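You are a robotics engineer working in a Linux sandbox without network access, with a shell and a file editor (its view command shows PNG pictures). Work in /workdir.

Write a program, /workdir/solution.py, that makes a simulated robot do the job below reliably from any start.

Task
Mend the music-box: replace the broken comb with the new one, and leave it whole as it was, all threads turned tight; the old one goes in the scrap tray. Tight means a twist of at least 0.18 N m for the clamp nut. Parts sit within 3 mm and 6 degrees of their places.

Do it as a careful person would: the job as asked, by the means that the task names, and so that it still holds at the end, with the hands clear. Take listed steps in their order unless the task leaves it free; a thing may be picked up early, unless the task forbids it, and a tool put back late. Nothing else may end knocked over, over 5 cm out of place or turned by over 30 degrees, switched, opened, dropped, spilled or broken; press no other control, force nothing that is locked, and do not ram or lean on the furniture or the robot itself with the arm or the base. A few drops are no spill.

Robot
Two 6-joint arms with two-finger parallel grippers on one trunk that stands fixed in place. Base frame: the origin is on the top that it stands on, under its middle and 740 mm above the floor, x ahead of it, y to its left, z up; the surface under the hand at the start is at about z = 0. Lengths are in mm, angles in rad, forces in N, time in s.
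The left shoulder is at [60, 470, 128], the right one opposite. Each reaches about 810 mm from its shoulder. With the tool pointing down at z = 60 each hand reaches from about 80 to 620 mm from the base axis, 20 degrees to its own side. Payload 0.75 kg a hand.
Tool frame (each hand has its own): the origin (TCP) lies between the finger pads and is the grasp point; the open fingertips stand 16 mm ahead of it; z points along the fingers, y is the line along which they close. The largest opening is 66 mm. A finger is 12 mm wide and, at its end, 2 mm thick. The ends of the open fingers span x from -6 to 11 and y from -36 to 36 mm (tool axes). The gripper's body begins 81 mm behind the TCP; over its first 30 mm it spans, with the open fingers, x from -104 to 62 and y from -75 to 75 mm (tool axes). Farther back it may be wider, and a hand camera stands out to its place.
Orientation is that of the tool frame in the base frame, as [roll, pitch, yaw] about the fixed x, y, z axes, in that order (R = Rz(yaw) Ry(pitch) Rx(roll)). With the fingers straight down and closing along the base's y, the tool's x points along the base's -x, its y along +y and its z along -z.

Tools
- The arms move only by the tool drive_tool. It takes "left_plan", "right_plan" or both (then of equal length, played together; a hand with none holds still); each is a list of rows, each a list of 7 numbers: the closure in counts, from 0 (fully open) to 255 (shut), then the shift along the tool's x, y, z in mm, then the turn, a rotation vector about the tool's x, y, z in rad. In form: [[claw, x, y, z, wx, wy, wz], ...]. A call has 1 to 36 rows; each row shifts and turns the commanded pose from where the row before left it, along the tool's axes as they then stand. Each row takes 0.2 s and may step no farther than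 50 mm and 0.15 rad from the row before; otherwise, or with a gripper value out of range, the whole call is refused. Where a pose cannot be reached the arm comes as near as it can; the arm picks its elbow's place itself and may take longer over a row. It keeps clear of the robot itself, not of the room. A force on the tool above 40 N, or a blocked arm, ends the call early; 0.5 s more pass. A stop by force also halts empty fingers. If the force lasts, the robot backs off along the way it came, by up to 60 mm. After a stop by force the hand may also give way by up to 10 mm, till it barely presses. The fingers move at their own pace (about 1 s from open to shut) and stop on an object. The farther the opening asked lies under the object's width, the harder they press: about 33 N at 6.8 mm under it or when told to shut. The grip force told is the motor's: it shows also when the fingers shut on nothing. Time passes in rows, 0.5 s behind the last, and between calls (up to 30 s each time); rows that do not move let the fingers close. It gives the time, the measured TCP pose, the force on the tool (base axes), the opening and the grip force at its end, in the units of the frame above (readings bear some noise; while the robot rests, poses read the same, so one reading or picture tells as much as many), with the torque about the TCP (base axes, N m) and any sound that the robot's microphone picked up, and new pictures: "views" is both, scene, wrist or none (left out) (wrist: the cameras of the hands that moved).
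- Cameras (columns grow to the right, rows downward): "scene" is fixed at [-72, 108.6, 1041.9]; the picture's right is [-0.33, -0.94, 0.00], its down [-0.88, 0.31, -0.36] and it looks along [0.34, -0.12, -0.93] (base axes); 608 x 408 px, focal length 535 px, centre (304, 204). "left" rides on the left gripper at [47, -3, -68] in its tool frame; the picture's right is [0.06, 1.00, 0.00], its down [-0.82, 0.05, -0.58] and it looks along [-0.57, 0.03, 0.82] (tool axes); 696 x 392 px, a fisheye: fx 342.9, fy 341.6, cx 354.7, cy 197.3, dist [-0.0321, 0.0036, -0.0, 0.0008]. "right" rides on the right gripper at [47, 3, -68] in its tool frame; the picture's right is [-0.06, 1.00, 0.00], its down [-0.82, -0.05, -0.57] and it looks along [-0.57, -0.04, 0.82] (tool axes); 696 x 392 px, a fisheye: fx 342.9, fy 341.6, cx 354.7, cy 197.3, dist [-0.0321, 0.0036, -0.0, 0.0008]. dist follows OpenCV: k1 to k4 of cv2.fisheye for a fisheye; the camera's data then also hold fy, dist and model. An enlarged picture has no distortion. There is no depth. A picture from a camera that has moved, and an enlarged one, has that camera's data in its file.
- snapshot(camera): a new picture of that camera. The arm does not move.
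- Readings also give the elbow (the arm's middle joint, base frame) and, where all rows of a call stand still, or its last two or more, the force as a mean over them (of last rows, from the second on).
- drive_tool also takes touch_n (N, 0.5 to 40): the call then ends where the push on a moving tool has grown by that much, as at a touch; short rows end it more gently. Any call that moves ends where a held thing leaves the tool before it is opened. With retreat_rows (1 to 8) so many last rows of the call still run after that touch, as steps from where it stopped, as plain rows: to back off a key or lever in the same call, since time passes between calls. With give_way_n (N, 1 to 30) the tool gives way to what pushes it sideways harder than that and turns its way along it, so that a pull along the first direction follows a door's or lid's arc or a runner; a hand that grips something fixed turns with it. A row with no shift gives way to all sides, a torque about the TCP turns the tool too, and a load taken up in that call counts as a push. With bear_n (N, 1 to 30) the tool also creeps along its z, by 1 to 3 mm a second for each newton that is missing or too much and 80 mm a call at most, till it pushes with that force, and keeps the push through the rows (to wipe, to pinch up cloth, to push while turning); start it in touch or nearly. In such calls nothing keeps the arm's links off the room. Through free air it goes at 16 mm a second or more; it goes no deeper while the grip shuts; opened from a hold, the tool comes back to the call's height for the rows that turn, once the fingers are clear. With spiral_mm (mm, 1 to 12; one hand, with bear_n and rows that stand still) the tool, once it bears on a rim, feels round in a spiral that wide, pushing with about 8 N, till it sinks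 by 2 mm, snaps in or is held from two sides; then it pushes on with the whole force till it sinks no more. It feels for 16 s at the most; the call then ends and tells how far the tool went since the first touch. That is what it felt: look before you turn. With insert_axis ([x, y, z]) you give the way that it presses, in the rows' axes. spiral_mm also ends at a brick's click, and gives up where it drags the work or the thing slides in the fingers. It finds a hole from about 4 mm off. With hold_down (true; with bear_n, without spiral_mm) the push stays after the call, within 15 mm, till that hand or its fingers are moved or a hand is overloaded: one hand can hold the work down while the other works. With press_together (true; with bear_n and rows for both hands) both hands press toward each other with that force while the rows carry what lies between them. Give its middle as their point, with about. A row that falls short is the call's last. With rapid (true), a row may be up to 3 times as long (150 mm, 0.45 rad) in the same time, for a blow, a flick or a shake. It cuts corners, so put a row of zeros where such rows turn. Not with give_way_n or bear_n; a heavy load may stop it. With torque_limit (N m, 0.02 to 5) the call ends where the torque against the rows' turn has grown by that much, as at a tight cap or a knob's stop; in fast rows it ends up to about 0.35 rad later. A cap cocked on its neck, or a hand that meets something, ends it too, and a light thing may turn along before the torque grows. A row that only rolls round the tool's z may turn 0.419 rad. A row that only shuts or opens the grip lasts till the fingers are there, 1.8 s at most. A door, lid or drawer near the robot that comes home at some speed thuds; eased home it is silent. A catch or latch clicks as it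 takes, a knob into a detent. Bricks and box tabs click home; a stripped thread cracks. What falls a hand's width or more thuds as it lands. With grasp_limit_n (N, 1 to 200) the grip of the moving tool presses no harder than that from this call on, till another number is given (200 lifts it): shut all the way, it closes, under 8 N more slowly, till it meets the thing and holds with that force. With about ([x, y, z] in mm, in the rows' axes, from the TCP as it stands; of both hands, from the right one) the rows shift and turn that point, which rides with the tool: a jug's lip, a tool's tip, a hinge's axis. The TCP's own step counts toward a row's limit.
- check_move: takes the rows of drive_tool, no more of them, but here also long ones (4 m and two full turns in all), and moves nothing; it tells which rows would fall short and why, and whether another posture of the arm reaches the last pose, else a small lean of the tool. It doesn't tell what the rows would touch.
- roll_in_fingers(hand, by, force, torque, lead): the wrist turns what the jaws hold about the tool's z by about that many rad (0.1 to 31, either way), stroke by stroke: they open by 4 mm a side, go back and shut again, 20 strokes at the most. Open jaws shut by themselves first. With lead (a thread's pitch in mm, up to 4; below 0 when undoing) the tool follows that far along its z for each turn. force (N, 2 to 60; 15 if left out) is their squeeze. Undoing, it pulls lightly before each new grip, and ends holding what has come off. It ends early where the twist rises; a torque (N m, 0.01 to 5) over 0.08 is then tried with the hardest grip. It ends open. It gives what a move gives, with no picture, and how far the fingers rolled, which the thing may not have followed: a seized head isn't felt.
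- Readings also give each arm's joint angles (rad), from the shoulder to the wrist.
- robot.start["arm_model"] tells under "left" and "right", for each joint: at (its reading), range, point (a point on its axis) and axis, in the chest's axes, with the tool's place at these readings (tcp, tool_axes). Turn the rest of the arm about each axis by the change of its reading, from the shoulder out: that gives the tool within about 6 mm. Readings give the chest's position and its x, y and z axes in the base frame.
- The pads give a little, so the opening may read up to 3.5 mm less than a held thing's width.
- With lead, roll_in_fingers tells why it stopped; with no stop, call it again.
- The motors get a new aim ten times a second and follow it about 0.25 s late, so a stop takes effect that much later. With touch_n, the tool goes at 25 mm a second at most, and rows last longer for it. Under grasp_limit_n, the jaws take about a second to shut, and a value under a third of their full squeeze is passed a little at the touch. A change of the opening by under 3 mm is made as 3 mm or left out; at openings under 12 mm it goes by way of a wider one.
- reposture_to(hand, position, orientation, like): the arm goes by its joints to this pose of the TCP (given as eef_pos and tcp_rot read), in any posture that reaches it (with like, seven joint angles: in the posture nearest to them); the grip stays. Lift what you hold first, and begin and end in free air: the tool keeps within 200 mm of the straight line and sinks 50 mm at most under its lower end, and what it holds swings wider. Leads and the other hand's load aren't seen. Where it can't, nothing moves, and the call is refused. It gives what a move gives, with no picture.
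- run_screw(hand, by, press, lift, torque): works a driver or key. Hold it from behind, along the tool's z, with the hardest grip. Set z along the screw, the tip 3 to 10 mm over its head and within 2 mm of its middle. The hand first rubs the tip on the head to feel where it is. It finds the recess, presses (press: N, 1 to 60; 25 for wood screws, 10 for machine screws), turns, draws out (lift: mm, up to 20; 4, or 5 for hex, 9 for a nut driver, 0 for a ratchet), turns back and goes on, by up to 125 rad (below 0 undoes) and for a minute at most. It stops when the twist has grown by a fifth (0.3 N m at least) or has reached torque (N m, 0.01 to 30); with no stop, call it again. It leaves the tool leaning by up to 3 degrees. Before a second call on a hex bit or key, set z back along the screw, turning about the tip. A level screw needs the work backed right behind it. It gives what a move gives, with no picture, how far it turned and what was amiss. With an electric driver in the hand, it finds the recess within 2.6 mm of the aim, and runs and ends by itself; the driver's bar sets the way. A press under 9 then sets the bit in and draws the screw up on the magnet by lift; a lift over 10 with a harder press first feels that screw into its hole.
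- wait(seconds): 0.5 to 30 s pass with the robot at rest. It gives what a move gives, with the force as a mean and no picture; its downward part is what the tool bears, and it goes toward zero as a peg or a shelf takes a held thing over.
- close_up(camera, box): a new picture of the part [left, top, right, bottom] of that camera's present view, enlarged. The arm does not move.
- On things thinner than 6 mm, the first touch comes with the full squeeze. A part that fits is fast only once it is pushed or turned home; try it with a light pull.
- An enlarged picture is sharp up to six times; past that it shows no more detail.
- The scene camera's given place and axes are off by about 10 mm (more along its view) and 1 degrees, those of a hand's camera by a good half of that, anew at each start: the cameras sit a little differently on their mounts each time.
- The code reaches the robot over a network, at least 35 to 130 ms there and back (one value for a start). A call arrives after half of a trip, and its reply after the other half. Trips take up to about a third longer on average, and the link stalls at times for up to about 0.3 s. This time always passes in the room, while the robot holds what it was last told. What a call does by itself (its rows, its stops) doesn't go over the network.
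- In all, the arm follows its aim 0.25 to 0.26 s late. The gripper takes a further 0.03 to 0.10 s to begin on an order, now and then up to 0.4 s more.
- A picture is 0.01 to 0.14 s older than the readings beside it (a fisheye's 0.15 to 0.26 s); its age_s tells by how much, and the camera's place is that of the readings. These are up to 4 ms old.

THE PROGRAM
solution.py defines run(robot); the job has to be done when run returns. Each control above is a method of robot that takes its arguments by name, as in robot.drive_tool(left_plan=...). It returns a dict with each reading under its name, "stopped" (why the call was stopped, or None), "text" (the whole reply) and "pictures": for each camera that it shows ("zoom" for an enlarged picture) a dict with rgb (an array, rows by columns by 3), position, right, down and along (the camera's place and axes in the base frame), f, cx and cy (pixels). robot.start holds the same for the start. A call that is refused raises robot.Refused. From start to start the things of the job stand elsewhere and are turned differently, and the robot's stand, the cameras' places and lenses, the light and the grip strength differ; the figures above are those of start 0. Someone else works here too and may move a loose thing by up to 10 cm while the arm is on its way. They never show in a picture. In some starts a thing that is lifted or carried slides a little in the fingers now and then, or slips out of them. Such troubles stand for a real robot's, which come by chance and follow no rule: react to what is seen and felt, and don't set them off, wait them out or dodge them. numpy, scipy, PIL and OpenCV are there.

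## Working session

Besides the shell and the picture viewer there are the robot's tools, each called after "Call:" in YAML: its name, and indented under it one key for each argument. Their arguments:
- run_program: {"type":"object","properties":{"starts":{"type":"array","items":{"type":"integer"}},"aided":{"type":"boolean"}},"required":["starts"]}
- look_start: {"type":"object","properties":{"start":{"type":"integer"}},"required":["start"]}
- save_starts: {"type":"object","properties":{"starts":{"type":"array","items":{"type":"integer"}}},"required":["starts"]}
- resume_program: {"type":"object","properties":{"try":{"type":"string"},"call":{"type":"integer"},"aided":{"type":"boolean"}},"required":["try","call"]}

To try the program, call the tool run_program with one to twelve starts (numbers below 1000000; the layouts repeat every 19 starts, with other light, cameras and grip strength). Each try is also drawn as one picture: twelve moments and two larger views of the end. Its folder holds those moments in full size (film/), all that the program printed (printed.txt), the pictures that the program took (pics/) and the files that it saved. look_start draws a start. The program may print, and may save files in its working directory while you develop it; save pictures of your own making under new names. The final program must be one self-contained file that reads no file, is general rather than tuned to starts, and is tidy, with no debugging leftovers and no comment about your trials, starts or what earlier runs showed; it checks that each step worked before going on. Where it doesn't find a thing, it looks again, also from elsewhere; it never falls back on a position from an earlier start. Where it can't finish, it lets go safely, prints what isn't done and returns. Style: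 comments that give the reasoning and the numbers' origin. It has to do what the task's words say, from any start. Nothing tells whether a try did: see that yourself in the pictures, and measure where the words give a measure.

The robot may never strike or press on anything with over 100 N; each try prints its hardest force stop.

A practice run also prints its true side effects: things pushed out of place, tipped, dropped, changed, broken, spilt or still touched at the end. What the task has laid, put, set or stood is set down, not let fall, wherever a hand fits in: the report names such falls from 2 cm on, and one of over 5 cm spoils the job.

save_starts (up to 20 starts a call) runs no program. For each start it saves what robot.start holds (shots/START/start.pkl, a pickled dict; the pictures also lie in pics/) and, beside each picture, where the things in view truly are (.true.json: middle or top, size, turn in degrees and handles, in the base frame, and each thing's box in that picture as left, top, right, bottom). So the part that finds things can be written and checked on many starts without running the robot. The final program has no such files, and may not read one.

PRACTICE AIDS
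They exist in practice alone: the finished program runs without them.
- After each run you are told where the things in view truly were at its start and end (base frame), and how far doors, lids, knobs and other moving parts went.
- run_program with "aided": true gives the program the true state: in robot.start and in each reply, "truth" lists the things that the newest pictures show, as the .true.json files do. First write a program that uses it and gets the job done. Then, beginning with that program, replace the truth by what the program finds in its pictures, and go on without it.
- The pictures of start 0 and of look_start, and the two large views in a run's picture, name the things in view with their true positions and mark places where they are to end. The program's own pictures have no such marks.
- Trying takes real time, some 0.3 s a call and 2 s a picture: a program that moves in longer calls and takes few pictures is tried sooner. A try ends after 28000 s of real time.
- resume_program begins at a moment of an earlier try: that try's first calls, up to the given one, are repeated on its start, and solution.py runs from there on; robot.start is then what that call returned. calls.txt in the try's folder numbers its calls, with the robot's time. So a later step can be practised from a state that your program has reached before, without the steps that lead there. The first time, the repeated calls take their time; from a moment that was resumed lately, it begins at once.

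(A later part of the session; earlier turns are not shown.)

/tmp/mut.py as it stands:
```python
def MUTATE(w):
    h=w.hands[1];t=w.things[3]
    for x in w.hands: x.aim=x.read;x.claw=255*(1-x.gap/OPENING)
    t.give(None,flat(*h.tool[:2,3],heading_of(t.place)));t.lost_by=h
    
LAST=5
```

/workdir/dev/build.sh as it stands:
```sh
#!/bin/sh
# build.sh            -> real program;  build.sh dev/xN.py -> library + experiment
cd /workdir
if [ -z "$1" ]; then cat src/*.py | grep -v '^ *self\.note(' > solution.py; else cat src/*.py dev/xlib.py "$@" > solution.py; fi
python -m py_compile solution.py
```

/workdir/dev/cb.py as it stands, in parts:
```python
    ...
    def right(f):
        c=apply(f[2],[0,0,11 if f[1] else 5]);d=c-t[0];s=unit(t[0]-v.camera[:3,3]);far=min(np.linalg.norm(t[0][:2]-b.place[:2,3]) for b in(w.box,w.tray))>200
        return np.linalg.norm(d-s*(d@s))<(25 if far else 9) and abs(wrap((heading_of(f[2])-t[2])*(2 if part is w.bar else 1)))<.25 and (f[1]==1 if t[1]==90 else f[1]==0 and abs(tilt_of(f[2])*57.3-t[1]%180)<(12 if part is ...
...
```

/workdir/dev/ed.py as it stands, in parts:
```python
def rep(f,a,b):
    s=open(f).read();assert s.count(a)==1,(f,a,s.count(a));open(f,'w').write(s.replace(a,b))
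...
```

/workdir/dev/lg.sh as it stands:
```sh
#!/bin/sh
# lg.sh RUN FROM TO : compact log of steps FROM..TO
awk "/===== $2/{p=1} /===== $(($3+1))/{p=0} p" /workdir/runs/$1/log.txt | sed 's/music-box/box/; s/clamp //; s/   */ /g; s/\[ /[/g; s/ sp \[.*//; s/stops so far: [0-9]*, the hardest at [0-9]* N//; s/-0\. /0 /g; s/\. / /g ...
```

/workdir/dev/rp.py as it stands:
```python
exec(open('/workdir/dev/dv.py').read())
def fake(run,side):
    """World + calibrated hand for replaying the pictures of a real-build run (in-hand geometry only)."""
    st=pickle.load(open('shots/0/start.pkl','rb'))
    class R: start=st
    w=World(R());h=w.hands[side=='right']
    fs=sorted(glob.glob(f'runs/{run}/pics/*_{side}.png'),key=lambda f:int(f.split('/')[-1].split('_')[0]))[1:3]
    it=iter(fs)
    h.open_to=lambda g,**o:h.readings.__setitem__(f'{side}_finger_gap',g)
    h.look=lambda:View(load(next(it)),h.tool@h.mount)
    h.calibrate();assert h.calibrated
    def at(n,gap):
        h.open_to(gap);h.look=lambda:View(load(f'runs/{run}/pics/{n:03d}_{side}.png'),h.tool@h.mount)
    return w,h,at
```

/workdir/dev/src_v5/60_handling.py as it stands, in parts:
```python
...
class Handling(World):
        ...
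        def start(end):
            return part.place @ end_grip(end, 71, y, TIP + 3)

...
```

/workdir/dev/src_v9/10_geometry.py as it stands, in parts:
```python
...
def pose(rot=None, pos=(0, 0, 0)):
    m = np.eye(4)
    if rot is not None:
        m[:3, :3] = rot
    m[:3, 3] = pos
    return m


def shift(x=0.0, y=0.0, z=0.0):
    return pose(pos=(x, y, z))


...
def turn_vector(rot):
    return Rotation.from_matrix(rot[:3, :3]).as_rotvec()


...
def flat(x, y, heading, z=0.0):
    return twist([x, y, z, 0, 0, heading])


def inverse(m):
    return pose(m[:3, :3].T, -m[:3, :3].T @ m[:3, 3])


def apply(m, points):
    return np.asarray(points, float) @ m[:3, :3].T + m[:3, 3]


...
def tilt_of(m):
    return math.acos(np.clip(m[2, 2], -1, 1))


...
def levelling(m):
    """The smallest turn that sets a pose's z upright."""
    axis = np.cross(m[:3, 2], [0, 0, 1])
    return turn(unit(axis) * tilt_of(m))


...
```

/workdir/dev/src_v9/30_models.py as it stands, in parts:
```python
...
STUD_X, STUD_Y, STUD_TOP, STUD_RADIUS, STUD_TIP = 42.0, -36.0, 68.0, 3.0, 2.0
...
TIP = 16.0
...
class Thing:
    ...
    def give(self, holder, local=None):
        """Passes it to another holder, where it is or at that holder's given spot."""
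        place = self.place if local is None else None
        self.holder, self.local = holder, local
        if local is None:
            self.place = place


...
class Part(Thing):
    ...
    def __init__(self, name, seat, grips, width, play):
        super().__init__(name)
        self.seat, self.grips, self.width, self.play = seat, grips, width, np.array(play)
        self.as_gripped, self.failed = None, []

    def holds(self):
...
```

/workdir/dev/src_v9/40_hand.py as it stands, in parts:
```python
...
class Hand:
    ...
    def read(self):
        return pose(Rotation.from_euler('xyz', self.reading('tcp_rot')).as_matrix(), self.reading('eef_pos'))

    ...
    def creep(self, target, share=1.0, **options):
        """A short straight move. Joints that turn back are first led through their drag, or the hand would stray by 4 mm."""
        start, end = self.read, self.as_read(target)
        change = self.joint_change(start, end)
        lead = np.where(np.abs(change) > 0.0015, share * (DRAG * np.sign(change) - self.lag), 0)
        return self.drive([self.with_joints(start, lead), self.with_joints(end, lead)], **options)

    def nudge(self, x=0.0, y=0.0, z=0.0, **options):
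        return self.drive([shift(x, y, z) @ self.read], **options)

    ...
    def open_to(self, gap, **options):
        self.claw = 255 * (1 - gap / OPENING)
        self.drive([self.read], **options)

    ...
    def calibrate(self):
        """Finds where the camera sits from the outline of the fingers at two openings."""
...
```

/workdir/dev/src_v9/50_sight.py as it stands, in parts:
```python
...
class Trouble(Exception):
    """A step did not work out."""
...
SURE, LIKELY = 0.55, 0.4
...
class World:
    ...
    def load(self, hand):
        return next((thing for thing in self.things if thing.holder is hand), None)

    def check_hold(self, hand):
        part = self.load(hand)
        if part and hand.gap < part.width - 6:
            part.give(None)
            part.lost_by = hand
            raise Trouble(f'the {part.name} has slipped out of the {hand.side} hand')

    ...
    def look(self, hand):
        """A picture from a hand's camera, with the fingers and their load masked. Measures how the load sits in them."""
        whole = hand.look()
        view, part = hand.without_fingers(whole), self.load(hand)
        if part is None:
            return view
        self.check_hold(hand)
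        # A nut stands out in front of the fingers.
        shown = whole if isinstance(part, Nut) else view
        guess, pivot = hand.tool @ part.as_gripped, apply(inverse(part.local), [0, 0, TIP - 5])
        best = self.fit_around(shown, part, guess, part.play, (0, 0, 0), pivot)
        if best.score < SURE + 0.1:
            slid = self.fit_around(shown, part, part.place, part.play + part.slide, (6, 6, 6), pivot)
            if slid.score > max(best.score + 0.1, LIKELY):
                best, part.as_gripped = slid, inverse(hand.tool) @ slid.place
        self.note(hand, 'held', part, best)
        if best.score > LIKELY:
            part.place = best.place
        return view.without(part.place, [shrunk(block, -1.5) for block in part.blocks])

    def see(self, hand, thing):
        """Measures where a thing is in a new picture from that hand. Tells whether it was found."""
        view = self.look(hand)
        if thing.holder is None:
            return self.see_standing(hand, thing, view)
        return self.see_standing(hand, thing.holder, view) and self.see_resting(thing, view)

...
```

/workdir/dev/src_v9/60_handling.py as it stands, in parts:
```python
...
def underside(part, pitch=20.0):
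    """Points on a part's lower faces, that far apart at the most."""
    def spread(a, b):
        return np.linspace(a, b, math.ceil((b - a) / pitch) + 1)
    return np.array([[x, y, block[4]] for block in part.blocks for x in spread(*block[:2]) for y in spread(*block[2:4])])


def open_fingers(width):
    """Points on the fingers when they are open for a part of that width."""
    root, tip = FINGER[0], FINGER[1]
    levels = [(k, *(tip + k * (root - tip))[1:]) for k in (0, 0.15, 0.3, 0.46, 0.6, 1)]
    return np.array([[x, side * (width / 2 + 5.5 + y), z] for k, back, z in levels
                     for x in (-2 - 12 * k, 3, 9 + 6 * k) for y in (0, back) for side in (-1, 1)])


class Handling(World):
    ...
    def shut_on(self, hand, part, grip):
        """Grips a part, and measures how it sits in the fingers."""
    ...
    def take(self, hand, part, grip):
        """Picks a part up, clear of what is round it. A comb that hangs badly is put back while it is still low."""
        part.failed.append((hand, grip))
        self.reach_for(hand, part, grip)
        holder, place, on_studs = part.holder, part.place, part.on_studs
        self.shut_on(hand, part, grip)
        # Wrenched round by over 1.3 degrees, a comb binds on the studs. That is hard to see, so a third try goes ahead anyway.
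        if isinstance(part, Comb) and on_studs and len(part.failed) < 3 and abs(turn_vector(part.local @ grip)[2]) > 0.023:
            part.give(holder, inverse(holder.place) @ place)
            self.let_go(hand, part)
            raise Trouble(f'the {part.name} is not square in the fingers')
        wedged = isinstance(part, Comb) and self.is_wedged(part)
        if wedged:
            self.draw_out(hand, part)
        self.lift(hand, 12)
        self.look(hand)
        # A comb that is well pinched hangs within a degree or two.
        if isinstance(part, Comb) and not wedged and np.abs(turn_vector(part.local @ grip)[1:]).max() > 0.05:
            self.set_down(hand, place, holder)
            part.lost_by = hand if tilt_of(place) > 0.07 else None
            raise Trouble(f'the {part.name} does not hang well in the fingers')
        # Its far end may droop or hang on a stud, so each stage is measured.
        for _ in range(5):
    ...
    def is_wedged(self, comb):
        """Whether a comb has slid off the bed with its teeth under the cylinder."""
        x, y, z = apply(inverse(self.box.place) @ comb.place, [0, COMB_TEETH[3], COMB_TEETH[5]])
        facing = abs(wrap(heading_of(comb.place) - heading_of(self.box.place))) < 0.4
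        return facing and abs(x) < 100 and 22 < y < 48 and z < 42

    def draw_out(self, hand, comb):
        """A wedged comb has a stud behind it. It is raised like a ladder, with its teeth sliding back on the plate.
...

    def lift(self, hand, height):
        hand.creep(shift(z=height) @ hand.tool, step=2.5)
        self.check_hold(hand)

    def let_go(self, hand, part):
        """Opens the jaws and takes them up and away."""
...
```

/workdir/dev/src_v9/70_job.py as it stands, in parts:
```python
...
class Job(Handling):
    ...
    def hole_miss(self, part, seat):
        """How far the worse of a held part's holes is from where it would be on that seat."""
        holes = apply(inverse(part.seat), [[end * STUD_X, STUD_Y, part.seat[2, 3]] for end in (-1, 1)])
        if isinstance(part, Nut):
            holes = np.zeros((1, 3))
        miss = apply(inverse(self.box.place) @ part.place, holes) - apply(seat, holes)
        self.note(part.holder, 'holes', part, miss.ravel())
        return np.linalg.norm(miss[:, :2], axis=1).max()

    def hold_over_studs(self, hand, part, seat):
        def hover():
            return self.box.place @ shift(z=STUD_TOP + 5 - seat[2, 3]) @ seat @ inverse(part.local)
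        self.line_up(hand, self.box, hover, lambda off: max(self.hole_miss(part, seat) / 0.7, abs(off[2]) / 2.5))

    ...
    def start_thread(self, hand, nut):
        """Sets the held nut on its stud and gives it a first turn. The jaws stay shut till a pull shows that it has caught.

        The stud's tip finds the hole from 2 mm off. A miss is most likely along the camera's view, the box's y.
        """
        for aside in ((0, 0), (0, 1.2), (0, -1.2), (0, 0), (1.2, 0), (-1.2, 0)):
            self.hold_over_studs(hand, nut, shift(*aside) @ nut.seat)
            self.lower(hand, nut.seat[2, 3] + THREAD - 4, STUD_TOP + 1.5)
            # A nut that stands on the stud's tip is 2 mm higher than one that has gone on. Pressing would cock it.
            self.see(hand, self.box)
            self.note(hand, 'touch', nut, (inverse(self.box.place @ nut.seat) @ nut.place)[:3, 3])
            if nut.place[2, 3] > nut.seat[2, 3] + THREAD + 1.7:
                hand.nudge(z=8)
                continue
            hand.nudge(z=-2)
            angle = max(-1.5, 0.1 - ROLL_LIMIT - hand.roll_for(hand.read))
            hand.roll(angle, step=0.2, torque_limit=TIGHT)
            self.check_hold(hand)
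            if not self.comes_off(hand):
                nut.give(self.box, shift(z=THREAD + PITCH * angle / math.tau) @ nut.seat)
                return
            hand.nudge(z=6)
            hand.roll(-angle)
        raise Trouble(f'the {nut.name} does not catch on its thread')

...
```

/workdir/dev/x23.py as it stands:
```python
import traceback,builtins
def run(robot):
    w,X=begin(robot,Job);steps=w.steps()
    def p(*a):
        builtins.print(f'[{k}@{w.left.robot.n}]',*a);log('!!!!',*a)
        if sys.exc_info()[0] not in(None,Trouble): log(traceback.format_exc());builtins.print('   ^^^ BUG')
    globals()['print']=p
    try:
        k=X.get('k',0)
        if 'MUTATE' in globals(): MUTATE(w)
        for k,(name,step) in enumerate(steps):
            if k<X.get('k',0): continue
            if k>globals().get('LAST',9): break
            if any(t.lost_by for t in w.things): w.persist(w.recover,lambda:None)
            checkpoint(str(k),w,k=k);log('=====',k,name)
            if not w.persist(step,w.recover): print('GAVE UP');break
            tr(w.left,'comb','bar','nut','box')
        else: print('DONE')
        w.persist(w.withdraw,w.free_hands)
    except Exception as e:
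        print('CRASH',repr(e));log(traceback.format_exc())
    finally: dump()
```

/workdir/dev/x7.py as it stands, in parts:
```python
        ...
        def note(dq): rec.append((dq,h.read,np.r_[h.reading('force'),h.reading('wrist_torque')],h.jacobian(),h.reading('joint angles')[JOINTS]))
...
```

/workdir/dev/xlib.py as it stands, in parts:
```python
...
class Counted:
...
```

```bash
cd /workdir
python - <<'E'
exec(open('dev/ed.py').read())
rep(S,'''        if best.score > LIKELY:
            part.place = best.place
        return view.without''','''        part.shows = best.score > LIKELY
        if part.shows:
            part.place = best.place
        return view.without''')
rep(M,'''        self.as_gripped, self.failed = None, []
''','''        # How it sat in the fingers at first, whether it still shows there, and the grips that have failed on it.
        self.as_gripped, self.shows, self.failed = None, False, []
''')
rep(A,'''        holder, place, on_studs = part.holder, part.place, part.on_studs
        self.shut_on(hand, part, grip)
        # Wrenched round by over 1.3 degrees, a comb binds on the studs. That is hard to see, so a third try goes ahead anyway.
        if isinstance(part, Comb) and on_studs and len(part.failed) < 3 and abs(turn_vector(part.local @ grip)[2]) > 0.023:
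            part.give(holder, inverse(holder.place) @ place)
            self.let_go(hand, part)
            raise Trouble(f'the {part.name} is not square in the fingers')
        wedged = isinstance(part, Comb) and self.is_wedged(part)
        if wedged:
            self.draw_out(hand, part)
''','''        holder, place, on_studs, seated = part.holder, part.place, part.on_studs, part.seated
        self.shut_on(hand, part, grip)
        if isinstance(part, Nut):
            # One that a finger has tipped up can be clamped askew, and would spring out of the jaws later.
            askew = not part.shows and not part.posture and tilt_of(place) < 0.1
        else:
            # Wrenched round by over 1.3 degrees, a comb binds on the studs.
            askew = isinstance(part, Comb) and on_studs and abs(turn_vector(part.local @ grip)[2]) > 0.023
        # That is not seen for sure, so a third try goes ahead anyway.
        if askew and len(part.failed) < 3:
            part.give(holder)
            part.place, part.lost_by = place, None if on_studs else hand
            self.let_go(hand, part)
            raise Trouble(f'the {part.name} is not square in the fingers')
        wedged = isinstance(part, Comb) and self.is_wedged(part)
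        if wedged:
            self.draw_out(hand, part)
        elif not seated and not isinstance(part, Nut):
            self.unhook(hand, part)
''')
rep(A,'''    def lift(self, hand, height):
''','''    def unhook(self, hand, part):
        """A long part that has fallen with a hole on a stud is cocked, and binds there: a straight pull would lift the box.
        So it is levelled about that hole, with no point of it going down, and eased up the stud."""
        for _ in range(6):
            holes = apply(part.place @ inverse(part.seat), stud_points(part.seat[2, 3]))
            studs = apply(self.box.place, stud_points(STUD_TOP))
            hooked = [hole for hole in holes for stud in studs if np.linalg.norm((hole - stud)[:2]) < 6 and hole[2] < stud[2] + 2]
            self.note(hand, 'unhook', part, np.r_[apply(inverse(self.box.place), holes).ravel(), tilt_of(part.place) * 57.3])
            if not hooked:
                return
            level = shift(*hooked[0]) @ pose(levelling(part.place)) @ shift(*-hooked[0]) @ part.place
            rise = (apply(part.place, underside(part)) - apply(level, underside(part)))[:, 2].max()
            hand.creep(shift(z=rise) @ level @ inverse(part.local), step=2, turn_step=0.02)
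            self.lift(hand, 6)
            self.see(hand, self.box)

    def lift(self, hand, height):
''')
rep(A,'''def open_fingers(width):''','''def stud_points(height):
    return np.array([[end * STUD_X, STUD_Y, height] for end in (-1, 1)])


def open_fingers(width):''')
rep(J,'''        holes = apply(inverse(part.seat), [[end * STUD_X, STUD_Y, part.seat[2, 3]] for end in (-1, 1)])
''','''        holes = apply(inverse(part.seat), stud_points(part.seat[2, 3]))
''')
rep(J,'''            self.hold_over_studs(hand, nut, shift(*aside) @ nut.seat)
''','''            self.hold_over_studs(hand, nut, shift(*aside) @ nut.seat)
            if not nut.shows:
                raise Trouble(f'the {nut.name} has gone askew in the fingers')
''')
E
cat dev/x24.py; cat dev/cp.sh; grep -n "def levelling" -A8 src/10_geometry.py
```

```text
def MUTATE(w):
    """forced drops, one in each of steps 3..6, at a random share of the first loaded way"""
    rng=np.random.default_rng(int(abs(w.left.read[0,3]*1000+w.right.read[1,3]*77))+globals().get('SEED',0))
    glide=Hand.glide;done=set()
    def g(h,poses,*steps):
        part=w.load(h)
        if part and not isinstance(part,Nut):
            key=(part.name,w.new.seated)
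            if key not in done and steps:
                done.add(key);k=max(1,int(rng.uniform(0.15,1.05)*len(poses)))
                glide(h,poses[:k],*steps)
                if k>=len(poses): h.nudge(*(rng.normal(0,4,2)),-10)
                a=(inverse(w.box.place)@part.place)
                print('FORCED DROP',part.name,k,len(poses),'box frame',a[:3,3].round(),round(heading_of(a)*57.3))
                h.open_to(h.gap+7);h.open_to(0)
                return None
        return glide(h,poses,*steps)
    Hand.glide=g
LAST=6
#!/bin/sh
# cp.sh runs/NNN/cp_x.pkl : append the checkpoint to solution.py
python - "$1" <<'P'
import sys,base64,pickle
b=open(sys.argv[1],'rb').read();open('/workdir/solution.py','a').write('\nCP=%r\n'%base64.b64encode(b));print('resume at call',pickle.loads(b)['n'])
P
84:def levelling(m):
85-    """The smallest turn that sets a pose's z upright."""
86-    axis = np.cross(m[:3, 2], [0, 0, 1])
87-    return turn(unit(axis) * tilt_of(m))
88-
89-
90-def downward(pos, heading):
91-    """A tool pose with the fingers straight down and the tool's x (the camera's side) at that heading."""
92-    c, s = math.cos(heading), math.sin(heading)
```

Call:
save_starts:
  starts: [131,137]

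```text
shots/131: start.pkl, pics/000_scene.true.json, pics/000_right.true.json, pics/000_left.true.json
shots/137: start.pkl, pics/000_scene.true.json, pics/000_right.true.json, pics/000_left.true.json
```

```bash
cd /workdir && cat > dev/cold.py <<'E'
# cold.py START STEP LAST 'python that sets the things' : resume build without a checkpoint (for real-build runs)
import sys,pickle,base64,subprocess
st=pickle.load(open(f'shots/{sys.argv[1]}/start.pkl','rb'));st.pop('pictures')
open('/tmp/mut.py','w').write(f'''
import base64
def begin(robot,cls):
    robot=Counted(robot);st=pickle.loads(base64.b64decode({base64.b64encode(pickle.dumps(st))!r}));st.update(robot.start);robot.start=st
    return cls(robot),dict(k={sys.argv[2]})
def F(x,y,d): return flat(x,y,math.radians(d))
def MUTATE(w):
    for h in w.hands: h.calibrate()
    {sys.argv[4]}
LAST={sys.argv[3]}
''')
subprocess.run(['sh','dev/build.sh','dev/x23.py','/tmp/mut.py'])
E
python dev/cold.py 131 4 4 "w.box.local=F(247,-10,-89);w.tray.local=F(195,287,-118);w.new.local=F(246,-274,30);w.bar.give(None,F(111,-175,-90));[n.give(w.box,n.rest) for n in w.nuts];w.old.give(None);w.old.lost_by=w.left;w.box.seen_by=w.tray.seen_by=w.left;w.find(w.left,w.box)"
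```

```text
(no output)
```

Call:
resume_program:
  try: "065_start131"
  call: 279
  aided: true

```text
start 131: the program ran to its end; ended at 521 s after 71 calls; force stops 0; side effects: none; picture: runs/067_start131/film.png
truly, at the start (base frame, mm): musical box middle [247.0, -10.0, 40.0], turned -89.0 degrees; new comb middle [246.0, -274.0, 5.0], turned 30.0 degrees; clamp bar middle [211.0, -10.0, 56.0], turned -89.0 degrees; clamp nut middle [210.0, 32.0, 67.0], turned -89.0 degrees; clamp nut middle [212.0, -52.0, 67.0], turned -89.0 degrees; broken comb middle [232.0, -10.0, 47.0], turned -89.0 degrees; scrap tray inside top [195.0, 287.0, 4.0], turned -118.0 degrees; leaflet middle [481.0, -50.0, 133.0], turned -91.0 degrees; scrap tray middle [195.0, 287.0, 13.0], turned -118.0 degrees
truly, at the end (base frame, mm): musical box middle [247.0, -10.0, 40.0], turned -89.0 degrees; new comb middle [246.0, -274.0, 5.0], turned 30.0 degrees; clamp bar middle [111.0, -175.0, 4.0], turned -90.0 degrees; clamp nut middle [210.0, 86.0, 33.0], turned 40.0 degrees; clamp nut middle [213.0, -106.0, 33.0], turned -103.0 degrees; broken comb middle [196.0, 299.0, 9.0], turned 62.0 degrees; scrap tray inside top [195.0, 287.0, 4.0], turned -118.0 degrees; scrap tray middle [195.0, 287.0, 13.0], turned -118.0 degrees
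```

```bash
cd /workdir && head -5 runs/067_start131/log.txt | cut -c1-160; sh dev/lg.sh 067_start131 4 4 | head -40; sed -n 270,282p runs/065_start131/calls.txt
```

```text
  #4 t=440 see l music-box 0.55 n=236 d [ 5.5 -6.8 -1.2  0.2 -2.   0.2] tcp [-23.5 -18.  211.3] sp [0.57 0.18 0.93]
  #5 t=444 see l music-box 0.57 n=244 d [ 0.1 -0.3  0.2  0.1 -0.   0.1] tcp [-19.4 -19.3 202.7] sp [0.59 0.53 0.67]
  #5 fallen l broken comb | 0.69 p0 [234.  -4.  59.] h-85 t12 | 0.43 p0 [232.  -8.  37.] h-84 t3 | 0.42 p0 [230.  -6.  28.] h-85 t11
   truth [('new comb', [246.0, -274.0, 5.0], 30.0, 0), ('broken comb', [229.0, -9.0, 65.0], -85.0, 12)]
  #6 t=449 see l music-box 0.54 n=238 d [-0.8  1.1  0.4 -0.3  0.  -0. ] tcp [-25.2 -19.6 160.8] sp [0.41 0.46 0.63]
===== 4 put the broken comb in the scrap tray
 #7 t=453 see l box 0.82 n=292 d [0.1 0.4 0.4 -0.1 0.1 0 ] tcp [-25.5 -19.5 158.6]
 #7 t=453 part l broken comb 0.74 n=94 [-1.6 -4.2 17.7 -8.7 8.7 4.2]
 #8 t=456 see l box 0.90 n=482 d [-0.2 0 -1.4 0.1 0 0.3] tcp [-64 -40.6 137 ]
 #8 t=456 part l broken comb 0.79 n=92 [-2.1 -4.1 18.8 -7.9 9 4.2]
 #9 t=460 see l box 0.90 n=444 d [0.1 0.1 -0.3 0.1 0 0 ] tcp [-66.2 -41.1 114.1]
 #9 t=460 part l broken comb 0.80 n=94 [-2.2 -4.1 18.9 -8 9 4.2]
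 #10 t=464 see l box 0.88 n=418 d [-0.1 -0.1 0.3 0 -0.1 0 ] tcp [-65.3 -41.2 107.6]
 #10 t=464 part l broken comb 0.77 n=90 [-2.4 -4.1 19 -7.9 9 4.2]
 #11 t=468 see l box 0.87 n=301 d [0.1 0 0 0.1 0.1 0.1] tcp [-64.7 -41 92.4]
 #11 t=468 part l broken comb 0.77 n=78 [-2 -4.3 18.3 -8.5 8.7 4.3]
 nestle broken comb [5.59 0.37 -1.75 -0.67 -0.1 0.03] F [0.6 -2.7 5 ] T [0.24 0.12 -0.03] z 92.4
 #12 t=471 see l box 0.87 n=296 d [0 -0.1 -0.1 -0.1 -0.1 0 ] tcp [-59.2 -41 90.4]
 #12 t=471 part l broken comb 0.75 n=79 [-2 -4.2 18.2 -8.1 8.7 4.3]
 nestle broken comb [-0.13 0.33 -0.98 0.27 0.21 -0.2 ] F [-5.8 13.7 -1.1] T [-0.22 -0.17 -0.04] z 90.4
 #13 t=474 held l broken comb 0.80 n=73 [-0.2 0.2 -0.6 0.5 0.5 -0.2] gap 24.4
 unhook broken comb [-41.56 -42.61 69.65 41.24 -37.32 56.48 11.97] F [-3.6 6.8 -5.2] T [-0.21 -0.26 -0.01] z 90.1
 #14 t=480 held l broken comb 0.48 n=57 [0.3 0.3 -0.7 0.9 -0.8 -0.1] gap 24.4
 #14 t=480 see l box 0.80 n=153 d [-0.2 -0.3 0.4 0.1 0 -0.1] tcp [-62.1 -44.8 92.1]
 unhook broken comb [-41.64 -43.23 73.92 42.05 -36.33 71.84 1.55] F [3.9 -11.8 -12.8] T [0.02 0.03 0.11] z 92.1
 #15 t=484 held l broken comb 0.47 n=56 [0.4 0 -0.7 -1 -1.7 -0.2] gap 24.4
 #16 t=491 held l broken comb 0.42 n=49 [-4.6 0.9 -2.3 0.3 -4 0.1] gap 24.4
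 #16 t=491 see l scrap tray 0.71 n=30 d [6.8 0.8 6.2 -0.6 -1.2 0.7] tcp [107.2 18 126.1]
 #17 t=494 held l broken comb 0.77 n=84 [-0.6 0.2 1.1 0 -6.4 -0.3] gap 24.4
 #17 t=494 see l scrap tray 0.79 n=44 d [0.5 -2.4 -4.5 0.3 0.8 -0.1] tcp [56.5 15.8 87.9]
 #18 t=498 held l broken comb 0.84 n=91 [-0.6 0.2 1.2 0 -6.6 -0.3] gap 24.4
 #18 t=498 see l scrap tray 0.77 n=40 d [0.4 0.1 -0.5 0 0 0 ] tcp [53.7 16.3 58.8]
 [61 drive_tool] stopped in row 4 (left hand): TOUCH; CP now lies on the row's line, as far along as the tool got
 set down broken comb [2.63] F [0.8 -0.5 0.2] T [-0.17 -0.09 0 ] z 22.4
 let go broken comb [-2 0 0.] F [1.6 -3.9 -0.4] T [-0.19 -0.05 0.01] z 22.4
 let go broken comb [-2.77 2.43 -0.48] F [-0.6 4.8 -4.6] T [-0.24 -0.13 -0.09] z 22.9
 let go broken comb [0.23 0.11 -3.66] F [0.3 0.5 -6.7] T [-0.11 0.02 0.04] z 25.9
 gone broken comb [-1.8 0.84 -32.8 ] F [0.5 0.3 -7.5] T [-0.19 -0.19 -0.07] z 55.1
 #19 t=514 see l scrap tray 0.65 n=104 d [0.1 0.4 0 -0.3 0.2 0 ] tcp [57.5 16 55.5]
 #19 t=514 part l broken comb 0.82 n=105 [-309.5 -32.5 -37.9 0.2 -0.1 151 ]
270 417.9 s drive_tool
271 418.9 s wait
272 419.0 s snapshot
273 421.2 s drive_tool
274 422.6 s drive_tool
275 424.3 s drive_tool
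276 426.4 s drive_tool
277 428.0 s drive_tool
278 429.0 s wait
279 429.1 s snapshot
280 432.5 s drive_tool
281 433.6 s wait
282 433.7 s snapshot
```

```bash
cd /workdir && cat > dev/x26.py <<'E'

def MUTATE(w):
    """forced drops right over the studs (steps 3..6), and a finger that lands on a nut's rim (7, 8)"""
    rng=np.random.default_rng(int(abs(w.left.read[0,3]*1000+w.right.read[1,3]*77)))
    done=set()
    def drop(h,part):
        key=(part.name,w.new.seated)
        if key in done or isinstance(part,Nut): return
        done.add(key);a=inverse(w.box.place)@part.place
        print('FORCED DROP',part.name,(a@inverse(part.seat))[:3,3].round())
        h.open_to(h.gap+7);h.open_to(0);w.check_hold(h)
    take,hold,reach=w.take,w.hold_over_studs,w.reach_for
    def t(h,part,grip):
        s=part.seated;take(h,part,grip)
        if s: drop(h,part)
    def o(h,part,seat):
        hold(h,part,seat)
        if (part.name,w.new.seated) not in done and not isinstance(part,Nut): h.nudge(*rng.normal(0,1.5,2),2)
        drop(h,part)
    def r(h,part,grip):
        reach(h,part,grip)
        if isinstance(part,Nut) and not part.on_studs and part.name not in done:
            done.add(part.name);t0=h.tool;print('FORCED TIP',part.name)
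            h.creep(t0@shift(z=-14));h.creep(t0@shift(0,rng.choice([-6.5,6.5]),-14));h.nudge(z=-11,step=3,touch_n=10.0)
    w.take,w.hold_over_studs,w.reach_for=t,o,r
E
sh dev/build.sh dev/x23.py dev/x26.py
```

```text
(no output)
```

Call:
run_program:
  starts: [0,2,4,7,13,17]
  aided: true

```text
start 0: the program ran to its end; ended at 1089 s after 732 calls; force stops 0; side effects: none; picture: runs/068_start0/film.png
truly, at the start (base frame, mm): musical box middle [203.0, -20.0, 40.0], turned -65.0 degrees; new comb middle [418.0, -257.0, 5.0], turned -79.0 degrees; clamp bar middle [170.0, -35.0, 56.0], turned -65.0 degrees; clamp nut middle [153.0, 3.0, 67.0], turned -65.0 degrees; clamp nut middle [188.0, -73.0, 67.0], turned -65.0 degrees; broken comb middle [190.0, -26.0, 47.0], turned -65.0 degrees; scrap tray inside top [280.0, 303.0, 4.0], turned -104.0 degrees; scrap tray middle [280.0, 303.0, 13.0], turned -104.0 degrees; leaflet middle [610.0, 67.0, 133.0], turned -81.0 degrees
truly, at the end (base frame, mm): musical box middle [203.0, -18.0, 40.0], turned -66.0 degrees; new comb middle [189.0, -25.0, 47.0], turned -66.0 degrees; clamp bar middle [170.0, -32.0, 56.0], turned -65.0 degrees; clamp nut middle [153.0, 5.0, 67.0], turned 80.0 degrees; clamp nut middle [187.0, -71.0, 67.0], turned -80.0 degrees; broken comb middle [281.0, 314.0, 9.0], turned 75.0 degrees; scrap tray inside top [280.0, 303.0, 4.0], turned -104.0 degrees; scrap tray middle [280.0, 303.0, 13.0], turned -104.0 degrees
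[3@208] FORCED DROP clamp bar [-1.  0. 28.]
[3@210] Trouble: the clamp bar has slipped out of the right hand.
[4@301] FORCED DROP broken comb [-7.  2. 44.]
[4@303] Trouble: the broken comb has slipped out of the left hand.
[5@418] FORCED DROP new comb [-0. -1. 29.]
[5@420] Trouble: the new comb has slipped out of the right hand.
[6@466] FORCED DROP clamp bar [-1. -0. 21.]
[6@468] Trouble: the clamp bar has slipped out of the right hand.
[7@491] FORCED TIP right nut
[8@613] FORCED TIP left nut
[8@622] Trouble: the jaws shut to 0.0 mm on the left nut.
[8@729] DONE

start 2: the program ran to its end; ended at 1573 s after 1110 calls; force stops 0; side effects: none; picture: runs/068_start2/film.png
truly, at the start (base frame, mm): musical box middle [208.0, 96.0, 40.0], turned -88.0 degrees; new comb middle [278.0, -145.0, 5.0], turned -20.0 degrees; clamp bar middle [172.0, 95.0, 56.0], turned -88.0 degrees; clamp nut middle [170.0, 137.0, 67.0], turned -88.0 degrees; clamp nut middle [173.0, 53.0, 67.0], turned -88.0 degrees; broken comb middle [193.0, 96.0, 47.0], turned -88.0 degrees; scrap tray inside top [311.0, 406.0, 4.0], turned -73.0 degrees; leaflet middle [508.0, 12.0, 133.0], turned -92.0 degrees; scrap tray middle [311.0, 406.0, 13.0], turned -73.0 degrees
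truly, at the end (base frame, mm): musical box middle [206.0, 97.0, 40.0], turned -89.0 degrees; new comb middle [191.0, 96.0, 47.0], turned -89.0 degrees; clamp bar middle [170.0, 97.0, 56.0], turned -89.0 degrees; clamp nut middle [169.0, 138.0, 67.0], turned 27.0 degrees; clamp nut middle [170.0, 54.0, 67.0], turned 30.0 degrees; broken comb middle [304.0, 414.0, 9.0], turned 105.0 degrees; scrap tray inside top [311.0, 406.0, 4.0], turned -73.0 degrees; scrap tray middle [311.0, 406.0, 13.0], turned -73.0 degrees
[3@214] FORCED DROP clamp bar [-2.  0. 29.]
[3@216] Trouble: the clamp bar has slipped out of the left hand.
[4@283] Trouble: the broken comb is not square in the fingers.
[4@314] FORCED DROP broken comb [-2. -2. 39.]
[4@316] Trouble: the broken comb has slipped out of the left hand.
[5@428] FORCED DROP new comb [ 1. -1. 27.]
[5@430] Trouble: the new comb has slipped out of the right hand.
[5@489] Trouble: the new comb does not hang well in the fingers.
[6@624] FORCED DROP clamp bar [-1. -1. 20.]
[6@626] Trouble: the clamp bar has slipped out of the left hand.
[7@651] FORCED TIP right nut
[7@660] Trouble: the jaws shut to 0.0 mm on the right nut.
[7@847] Trouble: the right nut does not catch on its thread.
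[8@997] FORCED TIP left nut
[8@1006] Trouble: the jaws shut to 0.0 mm on the left nut.
[8@1107] DONE

start 4: the program ran to its end; ended at 2583 s after 1696 calls; force stops 0; side effects: none; picture: runs/068_start4/film.png
truly, at the start (base frame, mm): musical box middle [291.0, -99.0, 40.0], turned -101.0 degrees; new comb middle [295.0, -357.0, 5.0], turned -132.0 degrees; clamp bar middle [256.0, -92.0, 56.0], turned -101.0 degrees; clamp nut middle [264.0, -51.0, 67.0], turned -101.0 degrees; clamp nut middle [248.0, -133.0, 67.0], turned -101.0 degrees; broken comb middle [277.0, -96.0, 47.0], turned -101.0 degrees; scrap tray inside top [253.0, 237.0, 4.0], turned -122.0 degrees; leaflet middle [547.0, -94.0, 133.0], turned -88.0 degrees; scrap tray middle [253.0, 237.0, 13.0], turned -122.0 degrees
truly, at the end (base frame, mm): musical box middle [291.0, -88.0, 40.0], turned -102.0 degrees; new comb middle [283.0, -94.0, 51.0], turned -115.0 degrees; clamp bar middle [300.0, -96.0, 51.0], turned -103.0 degrees; clamp nut middle [276.0, 14.0, 33.0], turned -120.0 degrees; clamp nut middle [235.0, -173.0, 33.0], turned -117.0 degrees; broken comb middle [254.0, 225.0, 9.0], turned -121.0 degrees; scrap tray inside top [253.0, 237.0, 4.0], turned -122.0 degrees; scrap tray middle [253.0, 237.0, 13.0], turned -122.0 degrees
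[3@201] FORCED DROP clamp bar [ 1.  1. 28.]
[3@203] Trouble: the clamp bar has slipped out of the right hand.
[4@275] FORCED DROP broken comb [ 0. -0. 38.]
[4@277] Trouble: the broken comb has slipped out of the left hand.
[5@379] FORCED DROP new comb [ 0. -0. 30.]
[5@381] Trouble: the new comb has slipped out of the right hand.
[5@441] Trouble: the new comb is nowhere to be seen.
[5@509] Trouble: the new comb is nowhere to be seen.
[5@597] Trouble: the right hand does not get to the new comb.
[5@663] Trouble: the right hand does not get to the new comb.
[5@744] Trouble: the right hand does not get to the new comb.
[6@790] FORCED DROP clamp bar [-1.  1. 21.]
[6@844] Trouble: the clamp bar has slipped out of the right hand.
[6@919] Trouble: the clamp bar is nowhere to be seen.
[6@996] Trouble: the clamp bar is nowhere to be seen.
[6@1073] Trouble: the clamp bar is nowhere to be seen.
[6@1153] Trouble: the clamp bar is nowhere to be seen.
[6@1230] Trouble: the clamp bar is nowhere to be seen.
[6@1307] Trouble: the clamp bar is nowhere to be seen.
[6@1384] Trouble: the clamp bar is nowhere to be seen.
[6@1461] Trouble: the clamp bar is nowhere to be seen.
[6@1541] Trouble: the clamp bar is nowhere to be seen.
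[6@1618] Trouble: the clamp bar is nowhere to be seen.
[6@1695] Trouble: the clamp bar is nowhere to be seen.
[6@1695] GAVE UP

start 7: the program ran to its end; ended at 2068 s after 1353 calls; force stops 0; side effects: none; picture: runs/068_start7/film.png
truly, at the start (base frame, mm): musical box middle [241.0, 16.0, 40.0], turned -115.0 degrees; new comb middle [289.0, -271.0, 5.0], turned -109.0 degrees; clamp bar middle [208.0, 32.0, 56.0], turned -115.0 degrees; clamp nut middle [226.0, 70.0, 67.0], turned -115.0 degrees; clamp nut middle [191.0, -6.0, 67.0], turned -115.0 degrees; broken comb middle [228.0, 23.0, 47.0], turned -115.0 degrees; scrap tray inside top [280.0, 338.0, 4.0], turned -96.0 degrees; scrap tray middle [280.0, 338.0, 13.0], turned -96.0 degrees; leaflet middle [532.0, 56.0, 133.0], turned -99.0 degrees
truly, at the end (base frame, mm): musical box middle [241.0, 16.0, 40.0], turned -115.0 degrees; new comb middle [226.0, 23.0, 52.0], turned -116.0 degrees; clamp bar middle [138.0, 157.0, 4.0], turned -115.0 degrees; clamp nut middle [249.0, 118.0, 33.0], turned -9.0 degrees; clamp nut middle [167.0, -54.0, 33.0], turned 138.0 degrees; broken comb middle [278.0, 349.0, 9.0], turned 84.0 degrees; scrap tray inside top [280.0, 338.0, 4.0], turned -96.0 degrees; scrap tray middle [280.0, 338.0, 13.0], turned -96.0 degrees
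[3@211] FORCED DROP clamp bar [-1.  1. 29.]
[3@213] Trouble: the clamp bar has slipped out of the left hand.
[4@287] FORCED DROP broken comb [-1. -1. 39.]
[4@289] Trouble: the broken comb has slipped out of the left hand.
[5@400] FORCED DROP new comb [-0. -0. 34.]
[5@402] Trouble: the new comb has slipped out of the right hand.
[5@480] Trouble: the new comb is nowhere to be seen.
[5@569] Trouble: the new comb is nowhere to be seen.
[5@664] Trouble: the new comb is nowhere to be seen.
[5@750] Trouble: the new comb is nowhere to be seen.
[5@836] Trouble: the new comb is nowhere to be seen.
[5@922] Trouble: the new comb is nowhere to be seen.
[5@1008] Trouble: the new comb is nowhere to be seen.
[5@1091] Trouble: the new comb is nowhere to be seen.
[5@1177] Trouble: the new comb is nowhere to be seen.
[5@1266] Trouble: the new comb is nowhere to be seen.
[5@1352] Trouble: the new comb is nowhere to be seen.
[5@1352] GAVE UP

start 13: the program ran to its end; ended at 1545 s after 1012 calls; force stops 0; side effects: none; picture: runs/068_start13/film.png
truly, at the start (base frame, mm): musical box middle [230.0, -31.0, 40.0], turned -130.0 degrees; new comb middle [440.0, -271.0, 5.0], turned -174.0 degrees; clamp bar middle [203.0, -8.0, 56.0], turned -130.0 degrees; clamp nut middle [230.0, 24.0, 67.0], turned -130.0 degrees; clamp nut middle [175.0, -40.0, 67.0], turned -130.0 degrees; broken comb middle [219.0, -22.0, 47.0], turned -130.0 degrees; scrap tray inside top [263.0, 297.0, 4.0], turned -121.0 degrees; scrap tray middle [263.0, 297.0, 13.0], turned -121.0 degrees; leaflet middle [618.0, 72.0, 133.0], turned -93.0 degrees
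truly, at the end (base frame, mm): musical box middle [230.0, -31.0, 40.0], turned -130.0 degrees; new comb middle [440.0, -271.0, 5.0], turned -174.0 degrees; clamp bar middle [170.0, 105.0, 4.0], turned -131.0 degrees; clamp nut middle [267.0, 63.0, 33.0], turned -42.0 degrees; clamp nut middle [140.0, -81.0, 33.0], turned 175.0 degrees; broken comb middle [219.0, -28.0, 52.0], turned -135.0 degrees; scrap tray inside top [263.0, 297.0, 4.0], turned -121.0 degrees; scrap tray middle [263.0, 297.0, 13.0], turned -121.0 degrees
[3@208] FORCED DROP clamp bar [-2. -2. 28.]
[3@210] Trouble: the clamp bar has slipped out of the left hand.
[4@282] FORCED DROP broken comb [-4. -3. 39.]
[4@284] Trouble: the broken comb has slipped out of the left hand.
[4@353] Trouble: the broken comb is nowhere to be seen.
[4@417] Trouble: the broken comb is nowhere to be seen.
[4@484] Trouble: the broken comb is nowhere to be seen.
[4@551] Trouble: the broken comb is nowhere to be seen.
[4@609] Trouble: the broken comb is nowhere to be seen.
[4@673] Trouble: the broken comb is nowhere to be seen.
[4@740] Trouble: the broken comb is nowhere to be seen.
[4@807] Trouble: the broken comb is nowhere to be seen.
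[4@874] Trouble: the broken comb is nowhere to be seen.
[4@944] Trouble: the broken comb is nowhere to be seen.
[4@1011] Trouble: the broken comb is nowhere to be seen.
[4@1011] GAVE UP

start 17: the program ran to its end; ended at 2404 s after 1648 calls; force stops 0; side effects: none; picture: runs/068_start17/film.png
truly, at the start (base frame, mm): musical box middle [247.0, -10.0, 40.0], turned -89.0 degrees; new comb middle [246.0, -274.0, 5.0], turned 30.0 degrees; clamp bar middle [211.0, -10.0, 56.0], turned -89.0 degrees; clamp nut middle [210.0, 32.0, 67.0], turned -89.0 degrees; clamp nut middle [212.0, -52.0, 67.0], turned -89.0 degrees; broken comb middle [232.0, -10.0, 47.0], turned -89.0 degrees; scrap tray inside top [195.0, 287.0, 4.0], turned -118.0 degrees; leaflet middle [481.0, -50.0, 133.0], turned -91.0 degrees; scrap tray middle [195.0, 287.0, 13.0], turned -118.0 degrees
truly, at the end (base frame, mm): musical box middle [247.0, -10.0, 40.0], turned -89.0 degrees; new comb middle [232.0, -10.0, 46.0], turned -89.0 degrees; clamp bar middle [241.0, -12.0, 61.0], turned -114.0 degrees; clamp nut middle [106.0, 170.0, 7.0], turned -125.0 degrees; clamp nut middle [214.0, -107.0, 33.0], turned -106.0 degrees; broken comb middle [197.0, 296.0, 9.0], turned 61.0 degrees; scrap tray inside top [195.0, 287.0, 4.0], turned -118.0 degrees; scrap tray middle [195.0, 287.0, 13.0], turned -118.0 degrees
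[1@95] Trouble: the left nut has slipped out of the left hand.
[1@124] FORCED TIP left nut
[1@133] Trouble: the jaws shut to 11.9 mm on the left nut.
[3@297] FORCED DROP clamp bar [ 0.  1. 28.]
[3@299] Trouble: the clamp bar has slipped out of the right hand.
[4@365] Trouble: the broken comb is not square in the fingers.
[4@404] Trouble: the jaws shut to 0.0 mm on the broken comb.
[5@542] FORCED DROP new comb [ 0. -1. 30.]
[5@544] Trouble: the new comb has slipped out of the right hand.
[6@599] FORCED DROP clamp bar [ 0.  3. 22.]
[6@601] Trouble: the clamp bar has slipped out of the right hand.
[6@645] Trouble: the jaws shut to 7.3 mm on the clamp bar.
[6@869] Trouble: the right hand does not get to the clamp bar.
[6@1052] Trouble: the right hand does not get to the clamp bar.
[6@1095] Trouble: the jaws shut to 0.0 mm on the clamp bar.
[6@1125] Trouble: the jaws shut to 0.0 mm on the clamp bar.
[6@1160] Trouble: the jaws shut to 7.3 mm on the clamp bar.
[6@1194] Trouble: the jaws shut to 0.0 mm on the clamp bar.
[6@1296] Trouble: the clamp bar is nowhere to be seen.
[6@1414] Trouble: the clamp bar is not where it was.
[6@1525] Trouble: the clamp bar is nowhere to be seen.
[6@1647] Trouble: the clamp bar is nowhere to be seen.
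[6@1647] GAVE UP
```

```bash
cd /workdir; for r in 7:5 13:4 4:5; do s=${r%:*}; k=${r#*:}; echo "== $s"; awk '/FORCED DROP/{n++} n>='$((k-2))'{print}' runs/068_start$s/log.txt | grep -E "fallen|truth|Trouble|see . music" | head -14 | cut -c1-175; done; cat dev/two.py dev/one.py
```

```text
== 7
!!!! Trouble: the new comb has slipped out of the right hand.
  #79 t=580 see r music-box 0.60 n=241 d [ 0.6  0.5 -3.1 -0.2  0.4  0.9] tcp [ 26.1 -15.8 209.9] sp [1.03 0.84 2.11]
  #79 fallen r new comb
   truth [('new comb', [226.0, 23.0, 52.0], -116.0, 51), ('broken comb', [278.0, 349.0, 9.0], 84.0, 0)]
  #80 t=584 see r music-box 0.65 n=252 d [-0.7  0.2  0.7 -0.  -0.2  0.2] tcp [  7.7 -38.  199.6] sp [0.69 0.66 0.85]
  #80 fallen r new comb
   truth [('new comb', [226.0, 23.0, 52.0], -116.0, 51), ('broken comb', [278.0, 349.0, 9.0], 84.0, 0)]
  #81 t=588 see r music-box 0.71 n=409 d [ 0.5 -2.   2.   0.1 -0.4 -0.4] tcp [ 83.9  11.9 193.2] sp [0.28 0.52 0.24]
  #81 fallen r new comb | 0.42 p0 [246.  45.  58.] h-117 t8
   truth [('new comb', [226.0, 23.0, 52.0], -116.0, 51), ('broken comb', [278.0, 349.0, 9.0], 84.0, 0)]
  #82 t=592 see r music-box 0.59 n=163 d [ -2.6  -3.4 -10.2   0.5   1.4  -0.1] tcp [ -3.8 -12.4 169.2] sp [0.74 0.67 1.42]
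  #82 fallen r new comb
   truth [('new comb', [226.0, 23.0, 52.0], -116.0, 51), ('broken comb', [278.0, 349.0, 9.0], 84.0, 0)]
  #83 t=596 see r music-box 0.66 n=330 d [ 4.1  4.8 10.4 -0.6 -1.1  0.4] tcp [ 51.2 -77.2 199.5] sp [0.59 0.64 0.8 ]
== 13
!!!! Trouble: the broken comb has slipped out of the left hand.
  #46 t=441 see l music-box 0.35 n=113 d [ 4.6  1.3  2.7 -0.3  1.1 -0.5] tcp [-26.6 -17.2 218.4] sp [0.83 0.76 1.04]
  #46 fallen l broken comb | 0.43 p0 [230. -23.  70.] h-136 t6 | 0.37 p0 [212. -27.  43.] h43 t35
   truth [('new comb', [440.0, -271.0, 5.0], -174.0, 0), ('broken comb', [219.0, -28.0, 52.0], -135.0, 44)]
  #47 t=446 see l music-box 0.35 n=101 d [ 0.3 -1.1 -0.3  0.2 -0.1 -0.2] tcp [-20.6  -3.8 184.1] sp [0.59 0.53 0.91]
  #47 fallen l broken comb | 0.47 p0 [223. -12.  72.] h-131 t3 | 0.41 p0 [225. -21.  26.] h46 t19 | 0.40 p0 [225.  -4.  80.] h-133 t34
   truth [('new comb', [440.0, -271.0, 5.0], -174.0, 0), ('broken comb', [219.0, -28.0, 52.0], -135.0, 44)]
  #48 t=450 see l music-box 0.56 n=312 d [-0.7 -0.8 -0.6  0.3 -0.2  0.1] tcp [-78.9 -64.9 188.5] sp [0.29 0.42 0.41]
  #48 fallen l broken comb
   truth [('new comb', [440.0, -271.0, 5.0], -174.0, 0), ('broken comb', [219.0, -28.0, 52.0], -135.0, 44)]
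  #49 t=454 see l music-box 0.39 n=119 d [ 2.8 -2.3  0.4  0.2  0.5 -0.3] tcp [ -0.5 -17.9 208. ] sp [0.92 1.07 0.89]
  #49 fallen l broken comb
   truth [('new comb', [440.0, -271.0, 5.0], -174.0, 0), ('broken comb', [219.0, -28.0, 52.0], -135.0, 44)]
  #50 t=459 see l music-box 0.46 n=130 d [ 2.9 -2.2 -1.3  0.1  0.3 -0.1] tcp [ 22.2 -71.4 190.2] sp [1.01 1.11 1.52]
== 4
!!!! Trouble: the new comb has slipped out of the right hand.
  #75 t=539 see r music-box 0.64 n=241 d [-2.9  0.4 -4.8 -0.2  0.1 -0.9] tcp [ 23.4 -14.3 203.4] sp [0.9  0.72 1.91]
  #75 fallen r new comb
   truth [('new comb', [276.0, -94.0, 52.0], -98.0, 51), ('broken comb', [254.0, 225.0, 9.0], -121.0, 0)]
  #76 t=543 see r music-box 0.67 n=208 d [ 2.1 -0.6  1.4 -0.1  0.1 -0.3] tcp [-42.6 -23.2 202. ] sp [0.75 0.78 1.43]
  #76 fallen r new comb
   truth [('new comb', [276.0, -94.0, 52.0], -98.0, 51), ('broken comb', [254.0, 225.0, 9.0], -121.0, 0)]
  #77 t=548 see r music-box 0.67 n=379 d [ 1.3  1.1  3.2  0.5 -0.2  0.3] tcp [ 93.2   1.9 199.8] sp [0.28 0.58 0.28]
  #77 fallen r new comb
   truth [('new comb', [276.0, -94.0, 52.0], -98.0, 51), ('broken comb', [254.0, 225.0, 9.0], -121.0, 0)]
  #78 t=552 see r music-box 0.67 n=290 d [ 0.3  2.3 -0.5 -0.5 -0.1  0.2] tcp [ 44.3 -77.9 202. ] sp [0.61 0.69 0.92]
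  #78 fallen r new comb | 0.40 p0 [272. -98.  29.] h-101 t4
   truth [('new comb', [276.0, -94.0, 52.0], -98.0, 51), ('broken comb', [254.0, 225.0, 9.0], -121.0, 0)]
  #79 t=556 see r music-box 0.56 n=209 d [ 1.3 -2.4 -1.1  0.2  0.6  0. ] tcp [ 26.6 -17.9 143.1] sp [1.09 0.35 1.34]
exec(open('/workdir/dev/one.py').read().split("if __name__")[0])
ims=[]
for a in sys.argv[1:]:
    run,ks=a.split(':');ks=list(map(int,ks.split(',')))
    for k,x in zip(ks,some(run,ks)):
        T=things_of(x);items=[(model_of(T[i],T),p) for i,p,s in x['fits'] if i>1]
        if 'fallen' in x and x['fallen'][1]:
            t=T[x['fallen'][0]];t.lie(x['fallen'][1][0][1]);items.append((model_of(t,[t]),x['fallen'][1][0][2]))
        ims.append(draw(x['view'],items,1,text=f"{run} #{k} "+' '.join(f'{s:.2f}' for _,_,s in x['fits'])))
mont(ims,cols=2)
exec(open('/workdir/dev/dv.py').read())
def some(run,ks):
    M=pickle.load(open(f'runs/{run}/meta.pkl','rb'));out=[]
    for k in ks:
        x=M[k];v=View(x['pic'],x['camera']);v.clear=np.unpackbits(x['clear'])[:v.clear.size].reshape(v.clear.shape);x['view']=v;out.append(x)
    return out
class FH:
    def __init__(s,tool): s.place=s.tool=tool
def things_of(x):
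    box,tray=Box(),Tray();T=[box,tray,Comb('broken comb','rust',LESS_RED|DARKER),Comb('new comb','steel',WARMER|DARKER),Bar(),Nut(-1),Nut(1)]
    W={None:None,'tray':tray,'box':box,'left':FH(x['tool']),'right':FH(x['tool'])}
    for t,(h,l,s,g,*e) in zip(T,x['things']):
        t.holder=W[h];t.local=l
        if e and isinstance(t,Part): t.lie(e[0])
    return T
if __name__=='__main__':
    ims=[]
    for k,x in zip(sys.argv[2:],some(sys.argv[1],list(map(int,sys.argv[2:])))):
        T=things_of(x)
        ims.append(draw(x['view'],[(model_of(T[i],T),p) for i,p,s in x['fits']],1,text=f"#{k} "+' '.join(f'{s:.2f}' for _,_,s in x['fits'])))
    mont(ims,cols=2)
```

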